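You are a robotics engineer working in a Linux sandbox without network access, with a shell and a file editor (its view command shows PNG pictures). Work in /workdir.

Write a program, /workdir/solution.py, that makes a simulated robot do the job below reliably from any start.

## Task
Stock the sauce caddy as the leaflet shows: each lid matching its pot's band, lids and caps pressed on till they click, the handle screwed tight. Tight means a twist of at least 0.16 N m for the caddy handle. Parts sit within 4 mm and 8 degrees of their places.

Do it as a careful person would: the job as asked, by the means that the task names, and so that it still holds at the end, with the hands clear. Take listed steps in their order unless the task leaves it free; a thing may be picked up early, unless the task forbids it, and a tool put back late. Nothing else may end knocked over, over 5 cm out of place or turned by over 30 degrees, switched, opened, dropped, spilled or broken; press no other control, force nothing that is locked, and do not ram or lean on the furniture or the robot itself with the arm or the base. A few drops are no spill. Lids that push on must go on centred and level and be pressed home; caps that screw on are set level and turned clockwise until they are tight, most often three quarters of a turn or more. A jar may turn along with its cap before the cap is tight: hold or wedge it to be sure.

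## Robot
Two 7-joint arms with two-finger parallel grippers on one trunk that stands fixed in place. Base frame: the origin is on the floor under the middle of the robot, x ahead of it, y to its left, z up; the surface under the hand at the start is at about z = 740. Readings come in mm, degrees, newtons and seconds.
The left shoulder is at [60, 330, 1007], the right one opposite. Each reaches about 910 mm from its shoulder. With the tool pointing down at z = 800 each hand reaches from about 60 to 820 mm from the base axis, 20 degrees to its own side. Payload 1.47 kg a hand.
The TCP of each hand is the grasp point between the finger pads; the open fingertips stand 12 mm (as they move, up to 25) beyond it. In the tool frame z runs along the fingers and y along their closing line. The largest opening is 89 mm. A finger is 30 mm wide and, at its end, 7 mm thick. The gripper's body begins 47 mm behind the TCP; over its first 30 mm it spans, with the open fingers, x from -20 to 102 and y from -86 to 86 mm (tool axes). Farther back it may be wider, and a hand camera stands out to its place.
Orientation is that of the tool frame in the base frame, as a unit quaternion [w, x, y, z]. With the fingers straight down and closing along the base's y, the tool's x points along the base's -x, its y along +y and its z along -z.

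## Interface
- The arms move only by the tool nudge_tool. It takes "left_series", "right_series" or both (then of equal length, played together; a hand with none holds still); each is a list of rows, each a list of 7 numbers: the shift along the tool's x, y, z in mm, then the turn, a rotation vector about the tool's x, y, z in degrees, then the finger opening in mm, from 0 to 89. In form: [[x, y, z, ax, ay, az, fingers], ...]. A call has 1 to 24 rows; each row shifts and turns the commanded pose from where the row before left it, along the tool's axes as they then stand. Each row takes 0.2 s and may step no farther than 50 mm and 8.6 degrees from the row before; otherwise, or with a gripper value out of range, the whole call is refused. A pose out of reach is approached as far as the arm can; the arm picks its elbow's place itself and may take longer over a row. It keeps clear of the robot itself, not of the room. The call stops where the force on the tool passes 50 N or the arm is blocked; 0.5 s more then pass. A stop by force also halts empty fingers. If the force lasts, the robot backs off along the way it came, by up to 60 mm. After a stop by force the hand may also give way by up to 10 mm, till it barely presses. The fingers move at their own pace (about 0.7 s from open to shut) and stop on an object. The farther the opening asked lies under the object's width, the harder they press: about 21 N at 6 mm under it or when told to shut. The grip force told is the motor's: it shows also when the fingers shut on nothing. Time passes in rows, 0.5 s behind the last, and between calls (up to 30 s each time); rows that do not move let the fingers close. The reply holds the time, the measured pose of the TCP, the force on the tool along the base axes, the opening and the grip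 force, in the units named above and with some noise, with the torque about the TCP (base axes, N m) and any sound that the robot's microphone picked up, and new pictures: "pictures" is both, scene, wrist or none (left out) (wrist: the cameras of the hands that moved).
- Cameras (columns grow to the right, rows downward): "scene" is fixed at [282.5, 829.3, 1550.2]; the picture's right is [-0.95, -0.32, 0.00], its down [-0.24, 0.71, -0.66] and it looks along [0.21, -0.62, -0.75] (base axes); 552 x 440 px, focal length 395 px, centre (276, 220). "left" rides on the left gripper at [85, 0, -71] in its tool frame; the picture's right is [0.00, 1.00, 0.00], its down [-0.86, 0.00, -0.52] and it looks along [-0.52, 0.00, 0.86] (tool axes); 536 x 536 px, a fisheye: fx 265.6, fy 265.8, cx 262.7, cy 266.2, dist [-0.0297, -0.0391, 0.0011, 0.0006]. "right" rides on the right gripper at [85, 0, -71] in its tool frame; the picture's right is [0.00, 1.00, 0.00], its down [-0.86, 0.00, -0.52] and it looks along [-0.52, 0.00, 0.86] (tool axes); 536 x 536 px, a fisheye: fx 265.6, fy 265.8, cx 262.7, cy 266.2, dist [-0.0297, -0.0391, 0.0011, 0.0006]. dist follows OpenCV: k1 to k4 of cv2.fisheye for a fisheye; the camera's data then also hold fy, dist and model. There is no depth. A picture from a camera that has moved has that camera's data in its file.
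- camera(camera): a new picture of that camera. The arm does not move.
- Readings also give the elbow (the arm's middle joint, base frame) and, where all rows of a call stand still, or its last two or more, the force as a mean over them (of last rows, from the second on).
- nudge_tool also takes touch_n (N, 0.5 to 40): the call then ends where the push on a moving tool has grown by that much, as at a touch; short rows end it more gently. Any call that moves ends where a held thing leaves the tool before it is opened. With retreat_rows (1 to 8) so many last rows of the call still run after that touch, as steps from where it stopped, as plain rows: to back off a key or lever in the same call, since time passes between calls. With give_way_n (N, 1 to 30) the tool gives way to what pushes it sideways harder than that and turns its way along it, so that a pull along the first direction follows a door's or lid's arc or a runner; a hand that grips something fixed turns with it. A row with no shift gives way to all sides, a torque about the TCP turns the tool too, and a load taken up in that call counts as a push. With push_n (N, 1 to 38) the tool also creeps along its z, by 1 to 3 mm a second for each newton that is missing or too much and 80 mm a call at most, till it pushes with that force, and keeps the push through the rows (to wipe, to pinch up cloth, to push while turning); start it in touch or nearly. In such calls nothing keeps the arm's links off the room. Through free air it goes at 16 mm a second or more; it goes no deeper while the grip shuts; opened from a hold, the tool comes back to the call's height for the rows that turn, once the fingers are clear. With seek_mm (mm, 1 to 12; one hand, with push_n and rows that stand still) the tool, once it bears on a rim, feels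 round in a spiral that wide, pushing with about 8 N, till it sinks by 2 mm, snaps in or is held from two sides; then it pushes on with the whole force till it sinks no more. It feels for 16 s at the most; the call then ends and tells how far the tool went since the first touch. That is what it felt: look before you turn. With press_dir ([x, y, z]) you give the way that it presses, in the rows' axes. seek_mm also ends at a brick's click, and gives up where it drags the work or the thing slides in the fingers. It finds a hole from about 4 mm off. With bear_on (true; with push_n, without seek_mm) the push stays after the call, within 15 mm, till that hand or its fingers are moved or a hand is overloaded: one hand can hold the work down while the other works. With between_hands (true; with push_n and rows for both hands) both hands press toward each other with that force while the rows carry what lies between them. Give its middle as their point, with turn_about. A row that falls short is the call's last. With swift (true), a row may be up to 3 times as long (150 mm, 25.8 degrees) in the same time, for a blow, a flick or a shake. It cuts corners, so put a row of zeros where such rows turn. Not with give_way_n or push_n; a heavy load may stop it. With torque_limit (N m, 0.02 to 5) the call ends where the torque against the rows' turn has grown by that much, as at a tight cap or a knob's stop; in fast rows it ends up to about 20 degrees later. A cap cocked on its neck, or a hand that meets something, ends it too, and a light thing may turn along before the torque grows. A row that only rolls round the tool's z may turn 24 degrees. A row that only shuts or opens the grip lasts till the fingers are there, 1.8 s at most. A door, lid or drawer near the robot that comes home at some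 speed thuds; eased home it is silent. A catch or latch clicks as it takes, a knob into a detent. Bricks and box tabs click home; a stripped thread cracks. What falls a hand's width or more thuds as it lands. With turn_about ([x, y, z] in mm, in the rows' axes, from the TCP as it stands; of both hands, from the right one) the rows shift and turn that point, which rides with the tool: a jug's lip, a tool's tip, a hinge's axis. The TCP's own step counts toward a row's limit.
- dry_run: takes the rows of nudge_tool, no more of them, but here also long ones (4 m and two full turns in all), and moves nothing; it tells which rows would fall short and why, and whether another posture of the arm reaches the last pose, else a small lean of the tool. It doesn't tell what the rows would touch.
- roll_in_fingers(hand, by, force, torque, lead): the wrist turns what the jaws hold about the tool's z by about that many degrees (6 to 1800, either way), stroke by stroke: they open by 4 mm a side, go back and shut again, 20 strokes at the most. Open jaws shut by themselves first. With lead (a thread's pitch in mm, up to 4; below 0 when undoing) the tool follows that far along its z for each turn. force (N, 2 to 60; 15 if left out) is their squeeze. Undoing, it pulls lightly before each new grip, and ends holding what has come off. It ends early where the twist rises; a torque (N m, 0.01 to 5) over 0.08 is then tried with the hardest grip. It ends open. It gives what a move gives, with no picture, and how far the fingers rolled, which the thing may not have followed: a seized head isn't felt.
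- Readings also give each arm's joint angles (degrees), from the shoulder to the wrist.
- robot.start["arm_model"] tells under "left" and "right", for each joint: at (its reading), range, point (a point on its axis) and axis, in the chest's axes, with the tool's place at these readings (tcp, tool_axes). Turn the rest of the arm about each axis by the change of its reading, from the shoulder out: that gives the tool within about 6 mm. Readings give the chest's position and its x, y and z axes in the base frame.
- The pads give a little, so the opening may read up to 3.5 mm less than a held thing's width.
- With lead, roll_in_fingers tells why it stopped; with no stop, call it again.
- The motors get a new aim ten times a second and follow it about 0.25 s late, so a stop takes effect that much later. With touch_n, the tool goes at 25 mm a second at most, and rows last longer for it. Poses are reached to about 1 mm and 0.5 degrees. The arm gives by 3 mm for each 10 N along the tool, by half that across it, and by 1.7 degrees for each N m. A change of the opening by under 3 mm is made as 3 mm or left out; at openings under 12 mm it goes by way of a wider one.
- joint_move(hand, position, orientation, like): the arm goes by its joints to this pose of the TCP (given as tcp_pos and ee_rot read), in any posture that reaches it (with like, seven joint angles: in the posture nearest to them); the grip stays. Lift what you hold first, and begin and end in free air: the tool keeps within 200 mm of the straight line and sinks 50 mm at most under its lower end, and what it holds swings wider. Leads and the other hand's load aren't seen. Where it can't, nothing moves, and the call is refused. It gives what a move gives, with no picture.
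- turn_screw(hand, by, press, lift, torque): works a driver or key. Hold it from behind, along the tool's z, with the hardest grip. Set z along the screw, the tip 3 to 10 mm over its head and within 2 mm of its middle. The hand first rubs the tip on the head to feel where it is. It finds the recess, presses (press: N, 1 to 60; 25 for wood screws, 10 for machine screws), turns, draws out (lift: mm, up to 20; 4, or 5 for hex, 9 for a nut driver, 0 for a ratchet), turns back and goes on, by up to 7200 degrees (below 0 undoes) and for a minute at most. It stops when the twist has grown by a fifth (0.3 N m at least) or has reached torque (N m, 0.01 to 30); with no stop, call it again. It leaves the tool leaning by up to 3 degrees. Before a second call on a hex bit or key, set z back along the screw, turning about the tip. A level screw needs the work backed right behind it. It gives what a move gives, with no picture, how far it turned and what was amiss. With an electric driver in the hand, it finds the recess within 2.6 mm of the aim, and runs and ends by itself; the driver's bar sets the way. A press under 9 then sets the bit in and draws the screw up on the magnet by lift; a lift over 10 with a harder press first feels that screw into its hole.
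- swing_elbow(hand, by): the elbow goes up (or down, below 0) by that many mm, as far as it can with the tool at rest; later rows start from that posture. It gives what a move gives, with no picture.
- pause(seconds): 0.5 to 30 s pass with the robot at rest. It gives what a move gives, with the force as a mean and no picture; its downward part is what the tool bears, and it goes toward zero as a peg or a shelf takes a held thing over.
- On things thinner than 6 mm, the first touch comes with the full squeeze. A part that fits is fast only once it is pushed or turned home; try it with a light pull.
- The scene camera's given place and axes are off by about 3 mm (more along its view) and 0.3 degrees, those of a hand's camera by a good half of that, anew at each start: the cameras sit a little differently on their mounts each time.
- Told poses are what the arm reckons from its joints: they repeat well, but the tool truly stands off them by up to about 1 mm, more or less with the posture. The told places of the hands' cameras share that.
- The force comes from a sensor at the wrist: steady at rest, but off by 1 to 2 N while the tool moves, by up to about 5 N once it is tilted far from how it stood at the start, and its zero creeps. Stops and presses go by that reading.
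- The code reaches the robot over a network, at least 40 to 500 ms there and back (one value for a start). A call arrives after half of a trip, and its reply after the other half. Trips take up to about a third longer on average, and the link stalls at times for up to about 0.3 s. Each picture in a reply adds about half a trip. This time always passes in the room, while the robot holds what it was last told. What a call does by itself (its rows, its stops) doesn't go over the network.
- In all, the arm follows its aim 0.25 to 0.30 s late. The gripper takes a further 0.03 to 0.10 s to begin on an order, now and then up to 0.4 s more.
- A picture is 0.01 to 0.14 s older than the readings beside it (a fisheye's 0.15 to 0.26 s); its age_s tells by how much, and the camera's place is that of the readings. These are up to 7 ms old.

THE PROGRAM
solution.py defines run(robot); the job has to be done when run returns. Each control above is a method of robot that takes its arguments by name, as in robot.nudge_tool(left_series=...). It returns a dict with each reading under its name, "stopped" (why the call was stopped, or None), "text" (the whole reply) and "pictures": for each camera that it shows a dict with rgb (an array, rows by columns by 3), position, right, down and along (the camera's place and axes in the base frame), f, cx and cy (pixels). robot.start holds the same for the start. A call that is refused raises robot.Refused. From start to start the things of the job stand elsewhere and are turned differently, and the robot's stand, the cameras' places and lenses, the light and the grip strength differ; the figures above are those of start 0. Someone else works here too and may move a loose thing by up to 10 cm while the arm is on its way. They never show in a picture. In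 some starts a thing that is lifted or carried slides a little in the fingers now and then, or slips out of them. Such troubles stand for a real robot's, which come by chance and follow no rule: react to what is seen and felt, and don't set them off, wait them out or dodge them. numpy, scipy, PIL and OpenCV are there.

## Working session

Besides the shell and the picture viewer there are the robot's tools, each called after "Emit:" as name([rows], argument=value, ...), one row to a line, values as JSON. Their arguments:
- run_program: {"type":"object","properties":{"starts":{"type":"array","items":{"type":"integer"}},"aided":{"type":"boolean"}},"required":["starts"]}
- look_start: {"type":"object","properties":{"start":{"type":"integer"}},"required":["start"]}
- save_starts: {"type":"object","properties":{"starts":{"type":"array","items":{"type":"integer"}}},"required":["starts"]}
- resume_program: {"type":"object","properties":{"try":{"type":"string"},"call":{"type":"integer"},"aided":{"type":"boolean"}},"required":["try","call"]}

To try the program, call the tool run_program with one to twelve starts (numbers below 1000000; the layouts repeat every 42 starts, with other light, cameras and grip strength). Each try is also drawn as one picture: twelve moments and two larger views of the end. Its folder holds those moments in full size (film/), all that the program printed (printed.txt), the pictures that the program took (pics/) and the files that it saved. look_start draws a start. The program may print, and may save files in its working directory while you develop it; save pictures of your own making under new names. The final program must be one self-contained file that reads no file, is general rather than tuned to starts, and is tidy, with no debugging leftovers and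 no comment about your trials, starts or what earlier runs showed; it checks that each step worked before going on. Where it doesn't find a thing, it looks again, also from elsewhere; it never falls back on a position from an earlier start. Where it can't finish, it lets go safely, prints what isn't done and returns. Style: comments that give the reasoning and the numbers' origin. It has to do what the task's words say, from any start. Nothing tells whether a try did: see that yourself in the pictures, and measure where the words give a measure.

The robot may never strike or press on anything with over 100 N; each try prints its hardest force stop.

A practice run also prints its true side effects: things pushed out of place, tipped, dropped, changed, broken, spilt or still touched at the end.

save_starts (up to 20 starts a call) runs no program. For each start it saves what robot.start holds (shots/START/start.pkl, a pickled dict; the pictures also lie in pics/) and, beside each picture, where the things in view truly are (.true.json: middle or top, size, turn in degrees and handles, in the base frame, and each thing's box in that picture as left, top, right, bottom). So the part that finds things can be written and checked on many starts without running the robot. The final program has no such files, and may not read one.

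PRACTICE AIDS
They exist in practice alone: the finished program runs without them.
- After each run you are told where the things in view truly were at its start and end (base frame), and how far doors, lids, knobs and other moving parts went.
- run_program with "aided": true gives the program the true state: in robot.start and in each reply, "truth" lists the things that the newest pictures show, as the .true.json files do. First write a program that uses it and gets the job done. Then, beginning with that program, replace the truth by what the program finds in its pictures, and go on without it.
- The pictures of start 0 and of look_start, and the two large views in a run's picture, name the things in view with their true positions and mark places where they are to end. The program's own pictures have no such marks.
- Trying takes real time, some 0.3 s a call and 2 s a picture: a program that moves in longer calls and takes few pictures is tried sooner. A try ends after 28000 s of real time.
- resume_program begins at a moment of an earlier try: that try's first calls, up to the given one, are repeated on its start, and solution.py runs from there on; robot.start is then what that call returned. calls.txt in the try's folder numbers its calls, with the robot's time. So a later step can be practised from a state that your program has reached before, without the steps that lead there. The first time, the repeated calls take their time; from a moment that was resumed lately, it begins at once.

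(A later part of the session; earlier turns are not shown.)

```bash
cd /workdir && cat src/00* src/10* src/15* src/20*
```

```text
"""Stock the sauce caddy: pots, lids, shakers, cruets, caps and the handle, in the leaflet's order.

Every part is a body of revolution, so its pose is a foot point and an axis. Parts are found by
fitting their shapes and colours to the hand cameras' pictures. A small planner picks a grip that is
in reach and clear of the neighbours; a part that lies on its side, or that only the other arm can
take to its hole, is first set down on a free spot. Units: mm, degrees and newtons, in the base frame.
"""
from collections import namedtuple

import cv2
import numpy as np
from scipy.ndimage import gaussian_filter, percentile_filter
from scipy.optimize import least_squares, linear_sum_assignment
from scipy.spatial.transform import Rotation

# ---------------------------------------------------------------- geometry

UP = np.array([0.0, 0.0, 1.0])
DOWN = np.diag([-1.0, 1.0, -1.0])  # tool axes with the fingers down and the camera toward the robot


def unit(v):
    v = np.asarray(v, float)
    return v / np.maximum(np.linalg.norm(v, axis=-1, keepdims=True), 1e-9)


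def norm(v):
    return np.linalg.norm(v, axis=-1)


def turn(axis, degrees):
    """Rotation matrix (or a stack of them) about a unit axis."""
    return Rotation.from_rotvec(np.radians(np.asarray(degrees, float))[..., None] * axis).as_matrix()


def turn_vector(matrix):
    return np.degrees(Rotation.from_matrix(matrix).as_rotvec())


def angle(a, b):
    return np.degrees(np.arccos(np.clip(np.sum(unit(a) * unit(b), -1), -1, 1)))


def level(degrees):
    """Horizontal unit vector(s) with this heading."""
    a = np.radians(degrees)
    return np.stack([np.cos(a), np.sin(a), 0 * a], -1)


def heading(v):
    return np.degrees(np.arctan2(v[..., 1], v[..., 0]))


def across(axis):
    """Two unit vectors square to the axis and to each other."""
    other = np.where(np.abs(axis[..., 2:]) < 0.7, UP, [0.0, 1.0, 0.0])
    first = unit(np.cross(other, axis))
    return first, np.cross(axis, first)


def swing(a, b):
    """The smallest rotation that takes direction a to direction b."""
    pivot = np.cross(a, b)
    return turn(unit(pivot) if norm(pivot) > 1e-6 else across(a)[0], angle(a, b))

# ---------------------------------------------------------------- the parts

TABLE, MAT, PLATE, HOLE_FLOOR, STUD_TOP = 740.0, 750.0, 764.0, 748.0, 780.0  # heights of the surfaces, by touch
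CLEAR = -1  # a skin whose colour tells nothing: glass, mirror steel, or the background

# For each edge point: its pose's index, its place, the edge's direction, a direction across the edge,
# the mm of edge that it stands for, and the skins behind and ahead of it in that direction.
Edges = namedtuple("Edges", "pose points along over length behind ahead")


class Shape:
    """A body of revolution. Its outline runs from the middle of the underside to the middle of the
    top, as (height, radius, skin of the stretch that follows); a skin indexes the part's colours."""

    def __init__(self, *outline):
        self.nodes = np.array([node[:2] for node in outline], float)
        self.skins = np.array([node[2] for node in outline[:-1]])
        self.height, self.radius = self.nodes.max(0)
        self.size = np.hypot(self.height / 2, self.radius)
        self.runs = np.diff(self.nodes, axis=0)
        normals = unit(self.runs)[:, ::-1] * [-1, 1]
        spots, flanks, rings = [], [], []
        for i, (start, run, skin) in enumerate(zip(self.nodes, self.runs, self.skins)):
            count = int(np.ceil(norm(run) / 6))
            for z, r in start + np.outer((np.arange(count) + 0.5) / count, run):
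                around = int(np.clip(r * 0.6, 5, 14))
                if skin != CLEAR and normals[i, 1] >= 0:
                    spots += [(z, r, *normals[i], 2 * np.pi * (k + 0.5) / around,
                               2 * np.pi * r / around * norm(run) / count, skin) for k in range(around)]
                if normals[i, 1] > 0.3:
                    flanks += [(z, r, *normals[i], side, norm(run) / count, skin) for side in (-1, 1)]
            if i:
                around = int(np.clip(start[1] * 1.4, 16, 36))
                convex = self.runs[i - 1, 1] * run[0] - self.runs[i - 1, 0] * run[1] > 0
                rings += [(*start, *normals[i - 1], *normals[i], 2 * np.pi * (k + 0.5) / around,
                           2 * np.pi * start[1] / around, self.skins[i - 1], skin, convex) for k in range(around)]
        self.spots, self.flanks, self.rings = (np.array(table).T for table in (spots, flanks, rings))
        rising = np.flatnonzero(self.runs[:, 0] > 0)
        self.wall = self.nodes[rising[0]:rising[-1] + 2]  # the outline without its hollows

    def radius_at(self, z):
        return np.interp(z, *self.wall.T)

    def distance(self, points, foot, axis):
        """How far points lie outside the body (below 0: inside)."""
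        z = (points - foot) @ axis
        r = np.sqrt(np.maximum(np.sum((points - foot) ** 2, -1) - z * z, 0))
        gap = np.full(z.shape, np.inf)
        for (z0, r0), (z1, r1) in zip(self.wall[:-1], self.wall[1:]):
            if z1 > z0:
                side, end = r - np.interp(z, (z0, z1), (r0, r1)), np.maximum(z0 - z, z - z1)
                inside = np.maximum(side, np.maximum(-z, z - self.height))
                gap = np.minimum(gap, np.where(end > 0, np.hypot(np.maximum(side, 0), end), inside))
        return gap

    def shell(self, foot, axis):
        """Points all over the outside, for one pose or a stack of them."""
        heights = np.arange(0, self.height, 12)
        z, r = np.concatenate([self.wall, np.stack([heights, self.radius_at(heights)], 1)]).repeat(12, 0).T
        a = np.arange(len(z)) * np.pi / 6
        frame = np.stack([*across(axis), axis], -2)
        return foot[..., None, :] + np.stack([r * np.cos(a), r * np.sin(a), z], 1) @ frame

    @staticmethod
    def _facing(feet, axes, eye):
        """Frames whose x points from each axis toward the eye, and the eye's place in them."""
        up = np.sum((eye - feet) * axes, 1, keepdims=True)
        out = eye - feet - up * axes + 1e-4 * across(axes)[0]
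        return np.stack([unit(out), np.cross(axes, unit(out)), axes], 1), up, norm(out)[:, None]

    def surface(self, feet, axes, eye):
        """Spots on the coloured skins, the area that each shows to the eye, and their skins."""
        frames, up, out = self._facing(feet, axes, eye)
        z, r, nz, nr, a, area, skin = self.spots
        shown = area * np.maximum(nr * (out * np.cos(a) - r) + nz * (up - z), 0) / np.hypot(up - z, out)
        return feet[:, None] + np.stack([r * np.cos(a), r * np.sin(a), z], 1) @ frames, shown, skin.astype(int)

    def edges(self, feet, axes, eye, exact=False):
        """Points on the silhouette, the sharp corners and the borders between skins, as the eye sees each pose."""
        frames, up, out = self._facing(feet, axes, eye)
        z, r, nz, nr, side, length, skin = self.flanks
        graze = (nr * r - nz * (up - z)) / (nr * out)
        flank = (np.abs(graze) < 1, z, r, side * np.arccos(np.clip(graze, -1, 1)), nz, nr, length, skin, CLEAR, True)
        z, r, nz0, nr0, nz1, nr1, a, length, skin0, skin1, convex = self.rings
        seen0, seen1 = (nr * (out * np.cos(a) - r) + nz * (up - z) > 0 for nz, nr in ((nz0, nr0), (nz1, nr1)))
        rim = (seen0 != seen1) & (convex > 0)
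        border = seen0 & seen1 & ((skin0 != skin1) | (nz0 * nz1 + nr0 * nr1 < 0.5))
        nz, nr = nz0 + nz1, nr0 + nr1
        ring = (rim | border, z, r, a, np.where(rim, nz, nr), np.where(rim, nr, -nz), length,
                np.where(seen0, skin0, skin1), np.where(rim, CLEAR, skin1), False)
        flank, ring = ([column[table[0]] for column in np.broadcast_arrays(*table[1:], np.arange(len(feet))[:, None])]
                       for table in (flank, ring))
        z, r, a, dz, dr, length, behind, ahead, on_flank, pose = (np.concatenate(pair) for pair in zip(flank, ring))
        cos, sin = np.cos(a), np.sin(a)
        local, over = np.stack([r * cos, r * sin, z], 1), np.stack([dr * cos, dr * sin, dz], 1)
        along = np.where(on_flank, [-dz * cos, -dz * sin, dr], [-sin, cos, 0 * a]).T
        if exact:
            length = length * ~self._hidden(local, np.hstack([out, 0 * out, up])[pose])
        points, along, over = (np.stack([local, along, over], 1) @ frames[pose]).transpose(1, 0, 2)
        return Edges(pose, feet[pose] + points, along, over, length, behind.astype(int), ahead.astype(int))

    def _hidden(self, points, eye):
        """Whether the body hides points on itself: the way to the eye crosses one of its cones."""
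        way = unit(eye - points)
        path = points[..., None, :] + way[..., None, :] * np.geomspace(1.5, 160, 24)[:, None]
        path = np.stack([path[..., 2], norm(path[..., :2]) + 0.3], -1)

        def left_of(a, run, b):
            return run[..., 0] * (b - a)[..., 1] - run[..., 1] * (b - a)[..., 0] > 0

        a, b = path[..., :-1, :], path[..., 1:, :]
        return np.any([(left_of(n, run, a) != left_of(n, run, b)) & (left_of(a, b - a, n) != left_of(a, b - a, n + run))
                       for n, run in zip(self.nodes, self.runs)], axis=(0, -1))


# Outlines fitted to close pictures of the parts. Skins: a pot's glass, band and contents; a lid's
# outside; a cap's outside and inside; a shaker's body and dome; the handle's wood and brass.
POT = Shape((0, 0, 0), (0, 21, 0), (2.5, 22.5, 0), (20.8, 24.4, 1), (33.1, 24.5, 0), (45.8, 23.6, CLEAR), (39.4, 23.3, 2), (39.4, 0))
LID = Shape((0, 0, 0), (0, 27.9, 0), (11, 28, 0), (11, 0))
SHAKER = Shape((0, 0, 0), (0, 15.3, 0), (50.6, 15.7, CLEAR), (60.5, 15.7, 1), (64.4, 12, 1), (66.3, 6, 1), (66.3, 0))
CRUET = Shape((0, 0, 0), (0, 19.6, 0), (62, 19.6, 0), (79.5, 8.6, 0), (94, 8.6, 0), (94, 0))
CAP = Shape((15, 0, 1), (15, 10.3, 1), (0, 10.3, 0), (0, 13.1, 0), (17.8, 13.3, 0), (17.8, 0))
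HANDLE = Shape((0, 0, 1), (0, 11.2, 1), (19.8, 11.2, 1), (19.8, 7, 0), (107.6, 7, 0), (116.5, 15.4, 0), (135.2, 15.4, 0),
               (138.4, 13.4, 0), (138.4, 0))

# The height of a part's foot where it meets the rim of its seat, and where it comes to rest when centred.
Seat = namedtuple("Seat", "rim rest")
IN_HOLE = Seat(PLATE, HOLE_FLOOR)
SEATS = {POT: IN_HOLE, SHAKER: IN_HOLE, CRUET: IN_HOLE, LID: Seat(794, 786.5), CAP: Seat(843, 831.5), HANDLE: Seat(STUD_TOP, 769)}
# The radius and height of the circle that marks a part's place on the caddy: its hole, or the stud's flange.
RIMS = {POT: (25.1, PLATE - 0.5), SHAKER: (16.6, PLATE - 0.5), CRUET: (20.6, PLATE - 0.5), HANDLE: (13.1, PLATE + 1)}
class Part:
    """A loose part: what it looks like, where it belongs and where it was last seen."""

    def __init__(self, name, shape, colours, place, base=None):
        self.name, self.shape, self.colours = name, shape, colours
        self.place = np.array([*place, 0.0])  # in the caddy's frame, whose x runs along its long side
        self.base = base  # the pot or cruet that a lid or cap goes on
        self.score, self.foot, self.axis = 0, None, UP
        self.ruled_out = []  # places where something else was taken for it
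        self.done = False

    @property
    def middle(self):
        return self.foot + self.axis * self.shape.height / 2


def parts_in_order():
    """The leaflet's steps and its plan of the caddy. Colours are medians taken from pictures."""
    pots, lids, cruets, caps = [], [], [], []
    for name, place, glass, band, contents, lid in (
            ("carrot", (-111, -72), (139, 88, 68), (160, 80, 35), (178, 81, 28), (188, 95, 34)),
            ("celery", (-37, -72), (95, 112, 76), (42, 85, 45), (104, 134, 63), (43, 104, 53)),
            ("onion", (37, -72), (125, 125, 120), (130, 131, 134), (156, 152, 143), (185, 186, 189)),
            ("garlic", (111, -72), (131, 120, 82), (150, 130, 38), (159, 141, 83), (195, 165, 36)),
            ("tomato", (-111, 2), (112, 60, 63), (120, 32, 30), (145, 35, 34), (152, 29, 29)),
            ("walnut", (111, 2), (79, 64, 55), (67, 50, 38), (95, 65, 42), (92, 62, 46))):
        pots.append(Part(name + " pot", POT, (glass, band, contents), place))
        lids.append(Part(name + " lid", LID, (lid,), place, pots[-1]))
    steel = (115, 115, 119)
    shakers = [Part("salt shaker", SHAKER, ((125, 128, 125), steel), (-45, 74)),
               Part("pepper shaker", SHAKER, ((23, 27, 26), steel), (45, 74))]
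    for name, place, glass, cap in (("oil", (-111, 74), (130, 110, 26), (175, 135, 55)),
                                    ("vinegar", (111, 74), (47, 23, 27), (32, 33, 35))):
        cruets.append(Part(name + " cruet", CRUET, (glass,), place))
        caps.append(Part(name + " cap", CAP, (cap, 0.3 * np.array(cap) + 4), place, cruets[-1]))
    return pots + lids + shakers + cruets + caps + [Part("handle", HANDLE, ((68, 47, 38), (125, 92, 28)), (0, 2))]
# ---------------------------------------------------------------- pictures

WOOD, TEAL = (122, 89, 60), (90, 109, 106)  # the colours of table and mats; all others are given in that light
PAPER = (190, 178, 168)


def tip_depth(opening):
    """How far the fingertips stand beyond the TCP: they swing on links 55 mm long."""
    return np.sqrt(55.0 ** 2 - (opening / 2 - 9) ** 2) - 29.9


def finger_boxes(opening):
    """The fingers as boxes (low corner, high corner) in the tool frame: pad, rib, joint and link."""
    tip, boxes = tip_depth(opening), []
    for half_width, thickness, begin, end in ((15, 7, 0, 42), (10, 14, 14, 45), (18, 22, 42, 62), (18, 42, 52, 75)):
        for inner in (opening / 2, -opening / 2 - thickness):
            boxes.append(((-half_width, inner, tip - end), (half_width, inner + thickness, tip - begin)))
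    return boxes


def box_points(low, high, spacing):
    """Points on the faces of a box."""
    ticks = [np.linspace(a, b, int(np.ceil((b - a) / spacing)) + 1) for a, b in zip(low, high)]
    grid = np.stack(np.meshgrid(*ticks), -1).reshape(-1, 3)
    return grid[np.any(np.isclose(grid, low) | np.isclose(grid, high), 1)]


def sample(image, pixels):
    """An image's values between its pixels; 0 outside it."""
    count = pixels.size // 2
    flat = np.zeros((count // 512 + 1, 512, 2), np.float32)  # remap takes no very long rows
    flat.reshape(-1, 2)[:count] = pixels.reshape(-1, 2)
    values = cv2.remap(image, flat, None, cv2.INTER_LINEAR).reshape(-1, *image.shape[2:])
    return values[:count].reshape(pixels.shape[:-1] + image.shape[2:])


def tone(rgb):
    """A colour as two opponent values that do not change with the light, and its log brightness."""
    red, green, blue = np.moveaxis(np.asarray(rgb, np.float32), -1, 0)
    mean = (red + green + blue) / 3
    return np.stack([0.707 * (red - green) / mean, 0.408 * (red + green - 2 * blue) / mean, np.log(mean)], -1)


def contrast(rise, brightness):
    """The strength of a step in colour. Shadows and grain change only the brightness, so that counts half."""
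    return norm(rise - 0.5 * rise.mean(-1, keepdims=True)) / (brightness + 25)


class View:
    """A hand camera's picture with its geometry."""

    PLACE = np.array([85.0, 0.0, -70.5])  # the camera's nominal place and axes in the tool frame
    AXES = np.array([[0.0, 1.0, 0.0], [-0.856, 0.0, -0.517], [-0.517, 0.0, 0.856]])

    def __init__(self, picture, tcp, opening, mount):
        self.picture, self.tcp = picture, np.array(tcp)
        self.tool = np.array([picture[name] for name in ("right", "down", "along")]).T @ self.AXES
        self.remount(mount)
        self.image = cv2.GaussianBlur(picture["rgb"].astype(np.float32), (0, 0), 0.7)
        # What shows the room: the fisheye's circle, less the gripper's body and the fingers.
        free = cv2.circle(np.zeros(self.image.shape[:2], np.uint8), (round(picture["cx"]), round(picture["cy"])), 260, 1, -1)
        free[420:] = 0
        for box in finger_boxes(opening):
            corners = self.project(self.tcp + box_points(*box, 15) @ self.tool.T)
            cv2.fillConvexPoly(free, cv2.convexHull(np.round(corners).astype(np.int32)), 0)
        self.free = cv2.erode(free, np.ones((5, 5), np.uint8)).astype(np.float32)
        self.tones = self._balance()
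        self.common = self._commonness()
        self.lines, self.grain = self._structure()

    def _balance(self):
        """Each pixel's tone under even white light. Wood and mats fill most of every picture, so
        they tell the camera's colour cast and how the light falls."""
        rgb = self.image + 8  # keeps the grain in the darkest places from looking like colour
        off = np.log(rgb[::4, ::4]) - np.log([WOOD, TEAL])[:, None, None]
        lit, cast = off.mean(3), np.zeros(3)
        off -= lit[..., None]
        for width in (0.12, 0.08, 0.06):
            weight = np.exp(-0.5 * (norm(off - cast) / width) ** 2) * self.free[::4, ::4]
            cast = np.tensordot(weight, off, 3) / (weight.sum() + 10)
        lit, weight = (weight * lit).sum(0), weight.sum(0)
        overall = lit.sum() / (weight.sum() + 1)
        light = (cv2.GaussianBlur(lit, (0, 0), 8) + 0.02 * overall) / (cv2.GaussianBlur(weight, (0, 0), 8) + 0.02)
        return tone(rgb / np.exp(cast) / np.exp(cv2.resize(light, rgb.shape[1::-1]))[..., None])

    def _commonness(self):
        """How often each pixel's tone occurs in this picture, as a density."""
        cell = np.array([0.04, 0.04, 0.15])
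        index = tuple(np.moveaxis(np.clip((self.tones - [-1, -0.8, 2]) / cell, 0, [71, 63, 31]).astype(int), -1, 0))
        shape = (72, 64, 32)
        counts = np.bincount(np.ravel_multi_index(index, shape).ravel(), self.free.ravel(), np.prod(shape))
        return (gaussian_filter(counts.reshape(shape), 0.6) / (counts.sum() * cell.prod())).astype(np.float32)[index]

    def _structure(self):
        """From the structure tensor: each pixel's edge as (cos, sin) of twice its normal's angle, scaled
        by how well it stands out, sharp and blurred; and how grainy the picture is there, 0 to 1."""
        scale = 4 * (cv2.GaussianBlur(self.image.mean(2), (0, 0), 2)[..., None] + 25)
        dx, dy = (cv2.Sobel(self.image - 0.5 * self.image.mean(2, keepdims=True), -1, *order) / scale for order in ((1, 0), (0, 1)))
        tensor = np.dstack([np.sum(dx * dx - dy * dy, 2), np.sum(2 * dx * dy, 2), np.sum(dx * dx + dy * dy, 2)])
        wide = cv2.GaussianBlur(tensor, (0, 0), 2)
        lines = tensor[..., :2] / (0.6 * tensor[..., 2:] + wide[..., 2:] + 0.06 ** 2)
        grain = wide[..., 2] - norm(wide[..., :2])
        return np.dstack([lines, 1.6 * cv2.GaussianBlur(lines, (0, 0), 2.5)]), grain / (grain + 0.15 * wide[..., 2] + 0.04 ** 2)

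    def likeness(self, rgb):
        """For each pixel, the chance that it shows this colour rather than anything else."""
        mean = tone(rgb)
        depth = norm(mean[:2])
        cos, sin = unit(mean[:2] + 1e-4).astype(np.float32)
        x, y, bright = np.moveaxis(self.tones - mean, -1, 0)
        # The hue holds well, sheen washes a colour out, and the sides of a thing are darker than its top.
        spread = np.float32([0.035 + 0.05 * depth, 0.04 + 0.25 * depth, 0.33])
        bright = np.maximum(bright, 0.65 * bright)
        far = ((y * cos - x * sin) / spread[0]) ** 2 + ((x * cos + y * sin) / spread[1]) ** 2 + (bright / spread[2]) ** 2
        density = 0.07 / spread.prod() / np.square(np.square(1 + far / 5))  # Student's t, for highlights
        return density / (density + 2 * self.common + 0.3)

    def remount(self, mount):
        """Places the camera, given how it sits off its nominal mount (shift and turn, tool frame)."""
        self.eye = self.tcp + self.tool @ (self.PLACE + mount[:3])
        self.axes = self.AXES @ Rotation.from_rotvec(np.radians(mount[3:])).as_matrix() @ self.tool.T

    def project(self, points):
        lens, k = self.picture, self.picture["dist"]
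        x, y, z = np.moveaxis((points - self.eye) @ self.axes.T, -1, 0)
        off = np.sqrt(x * x + y * y) + 1e-9
        a = np.minimum(np.arctan2(off, z), 1.3)  # the lens model folds back beyond the picture's edge
        a2 = a * a
        scale = a * (1 + a2 * (k[0] + a2 * (k[1] + a2 * (k[2] + a2 * k[3])))) / off
        return np.stack([lens["cx"] + lens["f"] * scale * x, lens["cy"] + lens["fy"] * scale * y], -1)

    def free_of(self, parts):
        """The free pixels that these parts do not cover."""
        free = self.free.copy()
        for part in parts:
            outline = self.project(part.shape.shell(part.foot, part.axis))
            cv2.fillConvexPoly(free, cv2.convexHull(np.round(outline).astype(np.int32)), 0)
        return free

    def trace(self, points, along, over):
        """Edge points in the picture, their unit normals there, and the pixels that 1 mm of edge takes."""
        pixels = self.project(points)
        normals = (self.project(points + along) - pixels)[..., ::-1] * [1, -1]
        flip = np.sign(np.sum(np.cross(along, points - self.eye) * over, -1))
        return pixels, unit(normals) * flip[..., None], norm(normals)

    def seek_edges(self, pixels, normals, reach, free, brighter=False):
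        """The sharpest step in colour near each expected edge point, and a weight for it.
        `brighter` marks the points where only a step from dark to bright counts."""
        steps = np.arange(-reach - 1, reach + 1.01, 0.25)
        line = pixels[:, None] + steps[:, None] * normals[:, None]
        colours = sample(self.image, line)
        rise = colours[:, 8:] - colours[:, :-8]
        sharp = contrast(rise, colours.mean((1, 2))[:, None]) * np.where(brighter, np.sign(rise.mean(2)).T, 1).T
        sharp = cv2.GaussianBlur(sharp, (7, 1), 1.5)
        peaks = (sharp[:, 1:-1] >= sharp[:, :-2]) & (sharp[:, 1:-1] > sharp[:, 2:])
        steps = steps[5:-5]
        merit = peaks * sharp[:, 1:-1] * np.exp(-0.5 * (steps / reach) ** 2)
        weight = np.clip((merit.max(1) - 0.03) / 0.12, 0, 1) * (sample(free, line).min(1) > 0.9)
        return pixels + steps[merit.argmax(1), None] * normals, weight
```

```bash
cd /workdir && cat src/30* src/40*
```

```text
# ---------------------------------------------------------------- finding a part

Sighting = namedtuple("Sighting", "score foot axis")
SEEN, SURE = 0.2, 0.36  # bare table scores about 0.1, a look-alike up to 0.3, and the right part 0.3 to 0.75


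class Matcher:
    """Fits one part to a few views. A ground, where one is given, is a function that tells the height
    of what lies under some points; the part is then taken to rest on it."""

    def __init__(self, part, views, others=()):
        self.shape, self.views, self.layers = part.shape, views, []
        self.random = np.random.default_rng(0)
        for view in views:
            free = view.free_of(other for other in others if norm(other.middle - view.eye) < norm(part.middle - view.eye))
            layers = np.dstack([view.likeness(rgb) for rgb in part.colours] + [free])
            if self.shape is POT:  # only the chopped contents are grainy, which tells a pot from its lid
                layers[..., 2] *= 0.4 + 0.8 * view.grain
            else:
                layers[..., 0] *= 1.1 - 0.8 * view.grain
            self.layers.append((layers, free))

    def score(self, feet, axes, blur=0.0):
        """0 to 1 for each pose: a third each for the right colours inside its outline, for their
        ending at the outline, and for edges that run along it. Blur (0 to 1) forgives a few pixels."""
        sums = np.zeros((4, len(feet)))
        for view, (layers, _) in zip(self.views, self.layers):
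            near = 1 / norm(feet + axes * self.shape.height / 2 - view.eye) ** 2
            points, area, skins = self.shape.surface(feet, axes, view.eye)
            seen = sample(layers, view.project(points))
            sums[0] += near * np.sum(area * seen[..., -1] * seen[:, np.arange(len(skins)), skins], 1)
            sums[1] += near * np.sum(area * (0.1 + 0.9 * seen[..., -1]), 1)
            edges = self.shape.edges(feet, axes, view.eye)
            pixels, normals, scale = view.trace(edges.points, edges.along, edges.over)
            behind, ahead = (sample(layers, pixels + side * (1.5 + 2 * blur) * normals) for side in (-1, 1))
            rows, (cos, sin) = np.arange(len(pixels)), normals.T
            change = ((behind - ahead)[rows, edges.behind] * (edges.behind != CLEAR)
                      + (ahead - behind)[rows, edges.ahead] * (edges.ahead != CLEAR))
            line = np.sum(sample(view.lines, pixels).reshape(-1, 2, 2).T * np.array([cos * cos - sin * sin, 2 * cos * sin])[:, None], 0)
            value = np.minimum(change, 1) + [1 - blur, blur] @ line * np.where(edges.behind == edges.ahead, 1.6, 1)
            length = edges.length * scale * norm(edges.points - view.eye)
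            free = behind[:, -1] * ahead[:, -1]
            sums[2] += near * np.bincount(edges.pose, length * free * value, len(feet))
            sums[3] += near * np.bincount(edges.pose, length * (0.1 + 0.9 * free), len(feet))
        return (sums[0] / (sums[1] + 1e-9) + sums[2] / (sums[3] + 1e-9)) / 3

    def climb(self, middles, axes, ground=None, keep=5, shift=(5, 5, 5), lean=15, rounds=9):
        """Random ascent in shrinking steps (mm, degrees) from the best few of the given poses.
        Returns where each ended, the best first."""
        half = self.shape.height / 2

        def judge(middles, axes, blur):
            feet = middles - axes * half
            if ground:
                shell = self.shape.shell(feet, axes)
                feet[:, 2] += (ground(shell) - shell[..., 2]).max(1)
            return self.score(feet, axes, blur), feet + axes * half

        scores, middles = judge(middles, axes, 1)
        chosen = []
        for i in np.argsort(-scores):
            if len(chosen) < keep and all(norm(middles[i] - middles[j]) > 3 * shift[0] or angle(axes[i], axes[j]) > 40
                                          for j in chosen):
                chosen.append(i)
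        middles, axes, brood = middles[chosen], axes[chosen], 24
        for size in np.geomspace(1, 0.12, rounds):
            noise = self.random.normal(size=(2, len(chosen), brood, 3)) * size
            noise[:, :, 0] = 0
            noise[1, :, :brood // 3] = 0
            axes = unit(axes[:, None] + np.radians(lean) * noise[1]).reshape(-1, 3)
            scores, middles = judge((middles[:, None] + noise[0] * shift).reshape(-1, 3), axes, size)
            best = scores.reshape(-1, brood).argmax(1) + brood * np.arange(len(chosen))
            scores, middles, axes = scores[best], middles[best], axes[best]
        return [Sighting(scores[i], middles[i] - axes[i] * half, axes[i]) for i in np.argsort(-scores)]

    def blobs(self, grid, likely):
        """Points of a level grid where the views show a patch of one of the part's colours."""
        total, weights = 0, 1e-14
        for view, (layers, _) in zip(self.views, self.layers):
            seen = sample(layers, view.project(grid))
            weight = seen[..., -1:] / norm(grid - view.eye)[..., None] ** 4
            total, weights = total + weight * seen[..., :-1], weights + weight
        spots, width = [], 0.5 * self.shape.radius / norm(grid[1, 0] - grid[0, 0])
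        for patch in np.moveaxis(total / weights, -1, 0)[::-1]:
            blob = (gaussian_filter(patch, width) - 0.8 * gaussian_filter(patch, 2.5 * width)) * likely(grid)
            peaks = (blob == cv2.dilate(blob, np.ones((13, 13), np.uint8))) & (blob > 0.25 * blob.max())
            spots += [spot for spot in grid[peaks][np.argsort(-blob[peaks])[:5]]
                      if all(norm(spot - other) > 15 for other in spots)]
        return spots

    def poses_at(self, spot):
        """Middles and axes of the ways in which the part could stand, lean or lie at a spot."""
        slim = self.shape.height > 4 * self.shape.radius
        lying = level(np.arange(0, 360, 12 if slim else 30))
        axes = np.concatenate([[UP] * 3, lying, unit(lying[::2] + UP)])
        along = np.linspace(-0.42, 0.42, 5 if slim else 3) * self.shape.height
        middles = spot + along[:, None, None] * axes + self.random.normal(size=(len(along), len(axes), 3)) * 2
        return middles.reshape(-1, 3), np.tile(axes, (len(along), 1))

    def polish(self, foot, axis, shift=(5, 5, 2), lean=5):
        """Least squares on the edges, to a fraction of a pixel; shift and lean tell how far the pose may be off."""
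        start, sideways, change = (foot, axis), np.array(across(axis)), np.zeros(5)
        prior = np.diag(1 / np.array([*shift, lean, lean]) ** 2)
        half = self.shape.height / 2
        for reach in (3, 2.5, 2, 2):
            rows = []
            for view, (_, free) in zip(self.views, self.layers):
                edges = self.shape.edges(foot[None], axis[None], view.eye, exact=True)
                pixels, normals, scale = view.trace(edges.points, edges.along, edges.over)
                found, weight = view.seek_edges(pixels, normals, reach, free)
                arms = edges.points - foot - axis * half
                moves = [*np.eye(3), *(np.cross(np.radians(np.cross(axis, way)), arms) for way in sideways)]
                ends = [view.project(edges.points + move) for move in moves] + [found]
                rows.append([np.sum((end - pixels) * normals, 1) for end in ends]
                            + [weight * np.minimum(1, edges.length * scale / 4)])
            *slopes, miss, weight = np.concatenate(rows, 1)
            slopes, step = np.array(slopes), np.zeros(5)
            for _ in range(6):
                trust = weight / (1 + ((miss - step @ slopes) / (reach / 3)) ** 2)
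                step = np.linalg.solve(slopes * trust @ slopes.T + prior, slopes * trust @ miss - prior @ change)
            change += step
            axis = unit(start[1] + np.radians(change[3:]) @ sideways)
            foot = start[0] + change[:3] + (start[1] - axis) * half
        return Sighting(self.score(foot[None], axis[None])[0], foot, axis)


def plane_grid(low, high, height, cell):
    x, y = np.meshgrid(np.arange(low[0], high[0], cell), np.arange(low[1], high[1], cell), indexing="ij")
    return np.stack([x, y, np.full(x.shape, height)], -1)


def nearest_views(views, point, count):
    """The views that show the surroundings of a point best and from closest by."""
    around = point + 30 * level(np.arange(0, 360, 45))
    return sorted(views, key=lambda view: norm(view.eye - point) - 600 * sample(view.free, view.project(around)).mean())[:count]
# ---------------------------------------------------------------- the table and what stands on it


class Slab:
    """A box: a mat, the caddy's plate or the leaflet."""

    def __init__(self, middle, axes, half):
        self.middle, self.axes, self.half = np.array(middle, float), axes, np.array(half, float)

    def local(self, points):
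        return (points - self.middle) @ self.axes

    def world(self, points):
        return self.middle + np.asarray(points, float) @ self.axes.T

    def distance(self, points):
        out = np.abs(self.local(points)) - self.half
        return norm(np.maximum(out, 0)) + np.minimum(out.max(-1), 0)

    def covers(self, points, margin=0.0):
        return np.all(np.abs(self.local(points)[..., :2]) < self.half[:2] + margin, -1)


def caddy_at(x, y, yaw):
    return Slab((x, y, (TABLE + PLATE) / 2), turn(UP, yaw), (150, 108, (PLATE - TABLE) / 2))


def mat_at(x, y, yaw):
    return Slab((x, y, (TABLE + MAT) / 2), turn(UP, yaw), (160, 125, (MAT - TABLE) / 2))


def leaflet_at(x, y, yaw):
    """The leaflet, from the middle of its lower edge: 310 by 405 mm, leaning back by 31 degrees."""
    axes = turn(UP, yaw) @ turn(level(90), 31 - 90)
    return Slab(np.array([x, y, TABLE + 5]) + 155 * axes[:, 0], axes, (155, 203, 4))


def overhead(views, images, grid):
    """The views' images blended on a grid of points; the nearest camera counts most."""
    weights = [sample(view.free, view.project(grid)) / (norm(grid - view.eye) / 300) ** 6 for view in views]
    total = sum(weight * sample(image, view.project(grid)) for view, image, weight in zip(views, images, weights))
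    return (total / (sum(weights) + 1e-4)).astype(np.float32)


def find_board(views, board_at, guess, rgb):
    """Fits a mat or the leaflet, starting far and wide around a guess (x, y, yaw). Sun and shade shift
    their colours, but all along its rim such a board is less red than the wood beside it."""
    redness = [cv2.GaussianBlur(view.tones[..., 0], (0, 0), 1) for view in views]
    half = board_at(*guess).half * [1, 1, 0]
    rim = np.array([point for t in np.linspace(-0.9, 0.9, 12) for side in (-1, 1) for point in ((t, side, 0), (side, t, 0))])
    random, best = np.random.default_rng(0), np.array(guess, float)
    for size in np.geomspace(1, 0.02, 14):
        poses = np.vstack([best, best + random.normal(size=(120, 3)) * [60, 60, 12] * size])
        probes = rim * half + np.array([-1, 1])[:, None, None] * np.trunc(rim) * (1.5 + 60 * size)
        points = np.array([board_at(*pose).world(probes) for pose in poses])
        total, weights = 0, 1e-3
        for view, image in zip(views, redness):
            pixels = view.project(points)
            inside, outside = sample(image, pixels).transpose(1, 0, 2)
            weight = sample(view.free, pixels).min(1) / (norm(points[:, 0] - view.eye) / 300) ** 4
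            total += weight * np.tanh((outside - inside) / 0.25) * (np.abs(inside - tone(rgb)[0] - 0.02) < 0.13)
            weights += weight
        scores = np.mean(total / weights, 1)
        best = poses[scores.argmax()]
    return board_at(*best) if scores.max() > 0.08 else None


class Scene:
    """What is known of the things on the table."""

    def __init__(self):
        self.parts = parts_in_order()
        self.holes = [part for part in self.parts if part.shape in (POT, SHAKER, CRUET)]
        self.caddy, self.leaflet, self.mats = None, None, []

    def others(self, *left_out):
        return [part for part in self.parts if part.foot is not None and part not in left_out]

    def loose(self):
        return [part for part in self.parts if not part.done]

    def seat(self, part):
        """Where the part's foot belongs."""
        under = part.base.foot if part.base else self.caddy.world(part.place)
        return np.append(under[:2], SEATS[part.shape].rest)

    def in_place(self, part):
        return norm(part.foot - self.seat(part)) < 4 and angle(part.axis, UP) < 8

    def move_caddy(self, caddy):
        """Takes a newer fit of the caddy; what is in it goes along."""
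        for part in self.parts:
            if part.done:
                part.foot = caddy.world(self.caddy.local(part.foot))
        self.caddy = caddy

    def ground(self, points):
        """The height of table, mat, caddy or stocked part under the points. Their edges are known to about 2 mm."""
        height = np.full(points.shape[:-1], TABLE)
        for mat in self.mats:
            height[mat.covers(points, -1)] = MAT
        inside = self.caddy.covers(points, -1)
        local = self.caddy.local(points[inside])[:, :2]
        in_hole = np.any([norm(local - part.place[:2]) < part.shape.radius + 4 for part in self.holes], 0)
        height[inside] = np.where(in_hole, HOLE_FLOOR, PLATE)
        for part in self.parts:
            if part.done and len(local):
                z, r = part.shape.wall[::-1].T
                top = np.interp(norm(local - part.place[:2]) + 2, np.maximum.accumulate(r), z, right=-np.inf)
                height[inside] = np.maximum(height[inside], part.foot[2] + top)
        return height

    def search_caddy(self, views):
        """Tries every place and turn of the caddy's pattern: dark holes, or the parts that fill them."""
        cell, low, high = 4, (100, -400), (950, 550)
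        brightness, marks = None, []
        for part in self.holes:
            top = ([part] + [other for other in self.parts if other.base is part and other.done])[-1]
            if part.done:
                grid = plane_grid(low, high, top.foot[2] + 0.85 * top.shape.height, cell)
                mark = overhead(views, [view.likeness(top.colours[top.shape.skins[-1]]) for view in views], grid)
            else:
                if brightness is None:
                    brightness = overhead(views, [view.tones[..., 2] for view in views], plane_grid(low, high, PLATE, cell))
                mark = -brightness
            radius = part.shape.radius / cell
            ring = np.abs(np.hypot(*np.mgrid[-10:11, -10:11]) - radius - 2) < 0.7
            mark = gaussian_filter(mark, 0.4 * radius) - percentile_filter(mark, 75, footprint=ring)
            marks.append(np.clip(mark, 0, 0.6))
        trials = []
        for yaw in np.arange(0, 360, 2):
            total = sum(np.roll(mark, -np.round(turn(UP, yaw) @ part.place / cell)[:2].astype(int), (0, 1))
                        for part, mark in zip(self.holes, marks))
            trials.append((total.max(), *(low + cell * np.array(np.unravel_index(total.argmax(), total.shape))), yaw))
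        _, x, y, yaw = max(trials)
        # Half a turn changes little but the size of two holes, so the edges have to decide.
        return max((self.fit_caddy(views, caddy_at(x, y, yaw + flip)) for flip in (0, 180)), key=lambda fit: fit[0])

    def fit_caddy(self, views, caddy, mount=None, focus=None):
        """Fits the rims of the empty holes and of the stud's flange, and with them the camera's mount where
        one is given; the rim of the part in focus counts most. Returns the share of the rims in view
        that agree, the caddy and the mount."""
        rays = level(np.arange(0, 360, 10))
        owners = [part for part in self.loose() if not part.base]
        points = np.concatenate([part.place + RIMS[part.shape][0] * rays + (RIMS[part.shape][1] - caddy.middle[2]) * UP for part in owners])
        outward = np.tile(rays, (len(owners), 1))
        on_hole = np.repeat([part in self.holes for part in owners], len(rays))
        counts = np.repeat([1 if focus in (None, part) else 0.25 for part in owners], len(rays))
        start = np.array([*caddy.middle[:2], heading(caddy.axes[:, 0]), *(() if mount is None else mount)])
        spread = np.array([20, 20, 3, 2, 2, 2, 0.3, 0.3, 0.3])[:len(start)]
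        frees = [view.free_of(self.others()) for view in views]

        def misses(state, edges):
            if mount is not None:
                for view in views:
                    view.remount(state[3:])
            world = caddy_at(*state[:3]).world(points)
            return np.array([np.sum((view.project(world) - found) * normals, 1) for view, (normals, found) in zip(views, edges)])

        state = start
        for reach in (8, 5, 3, 2):
            caddy, edges, weights, visible = caddy_at(*state[:3]), [], [], []
            for view, free in zip(views, frees):
                over = outward @ caddy.axes.T
                pixels, normals, _ = view.trace(caddy.world(points), np.cross(UP, over), over)
                found, weight = view.seek_edges(pixels, normals, reach, free, on_hole)
                edges.append((normals, found))
                weights.append(weight * counts)
                visible.append(sample(free, pixels) * counts)
            state = least_squares(lambda x: np.append(3 * misses(x, edges) * weights, (x - start) / spread),
                                  state, loss="cauchy", f_scale=reach / 2, max_nfev=12).x
        agree = np.sum((np.abs(misses(state, edges)) < 1) * (np.array(weights) > 0) * counts) / (np.sum(visible) + 3)
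        return agree, caddy_at(*state[:3]), state[3:]

    def candidates(self, part, views, around, reach):
        """The best fit of a part at each patch of its colours in a square."""
        grid = plane_grid(around - reach, around + reach, MAT + min(part.shape.radius, 0.8 * part.shape.height), 3)
        grid = grid[self._likely(grid).any(1)]
        found = []
        for spot in Matcher(part, views).blobs(grid, self._likely) if len(grid) > 1 else []:
            matcher = Matcher(part, nearest_views(views, spot, 3))
            _, foot, axis = matcher.climb(*matcher.poses_at(spot), self.ground, keep=3, rounds=7)[0]
            middle = foot + axis * part.shape.height / 2
            score, foot, axis = matcher.climb(np.array([middle] * 2), np.array([axis, UP]), self.ground, rounds=7)[0]
            found.append(Sighting(score * self._likely(middle[None])[0] ** 0.3, foot, axis))
        return sorted(found, key=lambda sighting: -sighting.score)

    def identify(self, parts, views, around, reach, least):
        """Gives each of these parts one of its candidates with at least that score, so that no two
        share a thing and the scores add up best. Returns the parts that got none."""
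        things, scores = [], {}
        for row, part in enumerate(parts):
            for sighting in self.candidates(part, views, around, reach):
                middle = sighting.foot + sighting.axis * part.shape.height / 2
                if any(norm(middle - place) < 20 for place in part.ruled_out) or any(
                        other.shape.distance(middle, other.foot, other.axis) < 0 for other in self.others(*parts)):
                    continue
                column = next((i for i, thing in enumerate(things) if norm((thing - middle)[:2]) < 22), len(things))
                if column == len(things):
                    things.append(middle)
                scores.setdefault((row, column), sighting)
        table = np.zeros((len(parts), len(things) + len(parts)))
        for key, sighting in scores.items():
            table[key] = sighting.score - least
        missing = []
        for part, key in zip(parts, zip(*linear_sum_assignment(table, maximize=True))):
            if table[key] > 0:
                part.score, part.foot, part.axis = scores[key]
            else:
                missing.append(part)
        return missing

    def refit(self, part, views, thorough):
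        """Fits a part anew where it was last seen, if thorough in every attitude. Tells whether it is still there."""
        matcher = Matcher(part, views, self.others(part))
        half = part.shape.height / 2
        best = Sighting(0, part.foot, part.axis)
        for _ in range(1 + thorough):
            poses = (best.foot[None] + best.axis * half, best.axis[None])
            if thorough:
                poses = map(np.concatenate, zip(poses, matcher.poses_at(poses[0][0])))
            best = max(matcher.climb(*poses, self.ground, keep=6), key=lambda found: found.score + 0.02 * (found.axis[2] > 0.99))
        best = matcher.polish(*best[1:])
        if thorough:  # it may lean on another loose thing, higher than the ground would have it
            aloft = matcher.polish(*matcher.climb(best.foot[None] + best.axis * half, best.axis[None], rounds=16)[0][1:])
            best = aloft if aloft.score > best.score + 0.03 else best
        if best.score < max(SEEN, 0.6 * part.score):
            return False
        part.score, foot, axis = best
        if angle(axis, UP) < 6:
            foot, axis = foot + (axis - UP) * half, UP
        shell = part.shape.shell(foot, axis)
        sunk = (self.ground(shell) - shell[:, 2]).max()
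        _, part.foot, part.axis = matcher.polish(foot + UP * sunk * (abs(sunk) < 3), axis, shift=(3, 3, 0.01), lean=0.01)
        return True

    def _likely(self, points):
        """How readily a patch of colour counts as a part: not on the leaflet, nor on the floor, which shows from
        30 mm before the mats and 160 mm beside the right one. The caddy's holes look much like the dark parts."""
        local = self.leaflet.local(points)
        behind_leaflet = (local[..., 2] < 0) & (np.abs(local[..., 1]) < self.leaflet.half[1])
        left, right = (mat.local(points) for mat in self.mats)
        ahead = np.where(left[..., 1] + right[..., 1] > 0, left[..., 0], right[..., 0])
        on_table = (ahead > -192) & (ahead < 400) & (right[..., 1] > -285)
        return (on_table & ~behind_leaflet) * np.where(self.ground(points) == HOLE_FLOOR, 0.3, 1)

    def clearance(self, points, *left_out):
        """For each of a stack of point sets: its least distance from the surfaces, and from the things on them."""
        local = self.leaflet.local(points)  # its prop fills the room behind it; 8 mm for the error of the fit
        surfaces, things = points[..., 2] - PLATE, np.maximum((np.abs(local[..., 1]) - self.leaflet.half[1] - 5), local[..., 2])
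        things = np.maximum(things, local[..., 0] - self.leaflet.half[0]) - 8
        is_low = points[..., 2] < CRUISE + 50
        low = points[is_low]
        surfaces[is_low] = np.min([low[:, 2] - TABLE] + [slab.distance(low) for slab in self.mats + [self.caddy]], 0)
        gaps = things[is_low]
        for mat in self.mats[1:]:  # the right mat carries a small peg
            gaps = np.minimum(gaps, norm(low - mat.world((120, 0, 9))) - 8)
        for part in self.others(*left_out):
            near = np.flatnonzero(np.abs(low[:, 1] - part.middle[1]) < part.shape.size + 30)
            near = near[norm(low[near] - part.middle) < part.shape.size + 30]
            gaps[near] = np.minimum(gaps[near], part.shape.distance(low[near], part.foot, part.axis))
        things[is_low] = gaps
        return surfaces.min(-1), things.min(-1)
```

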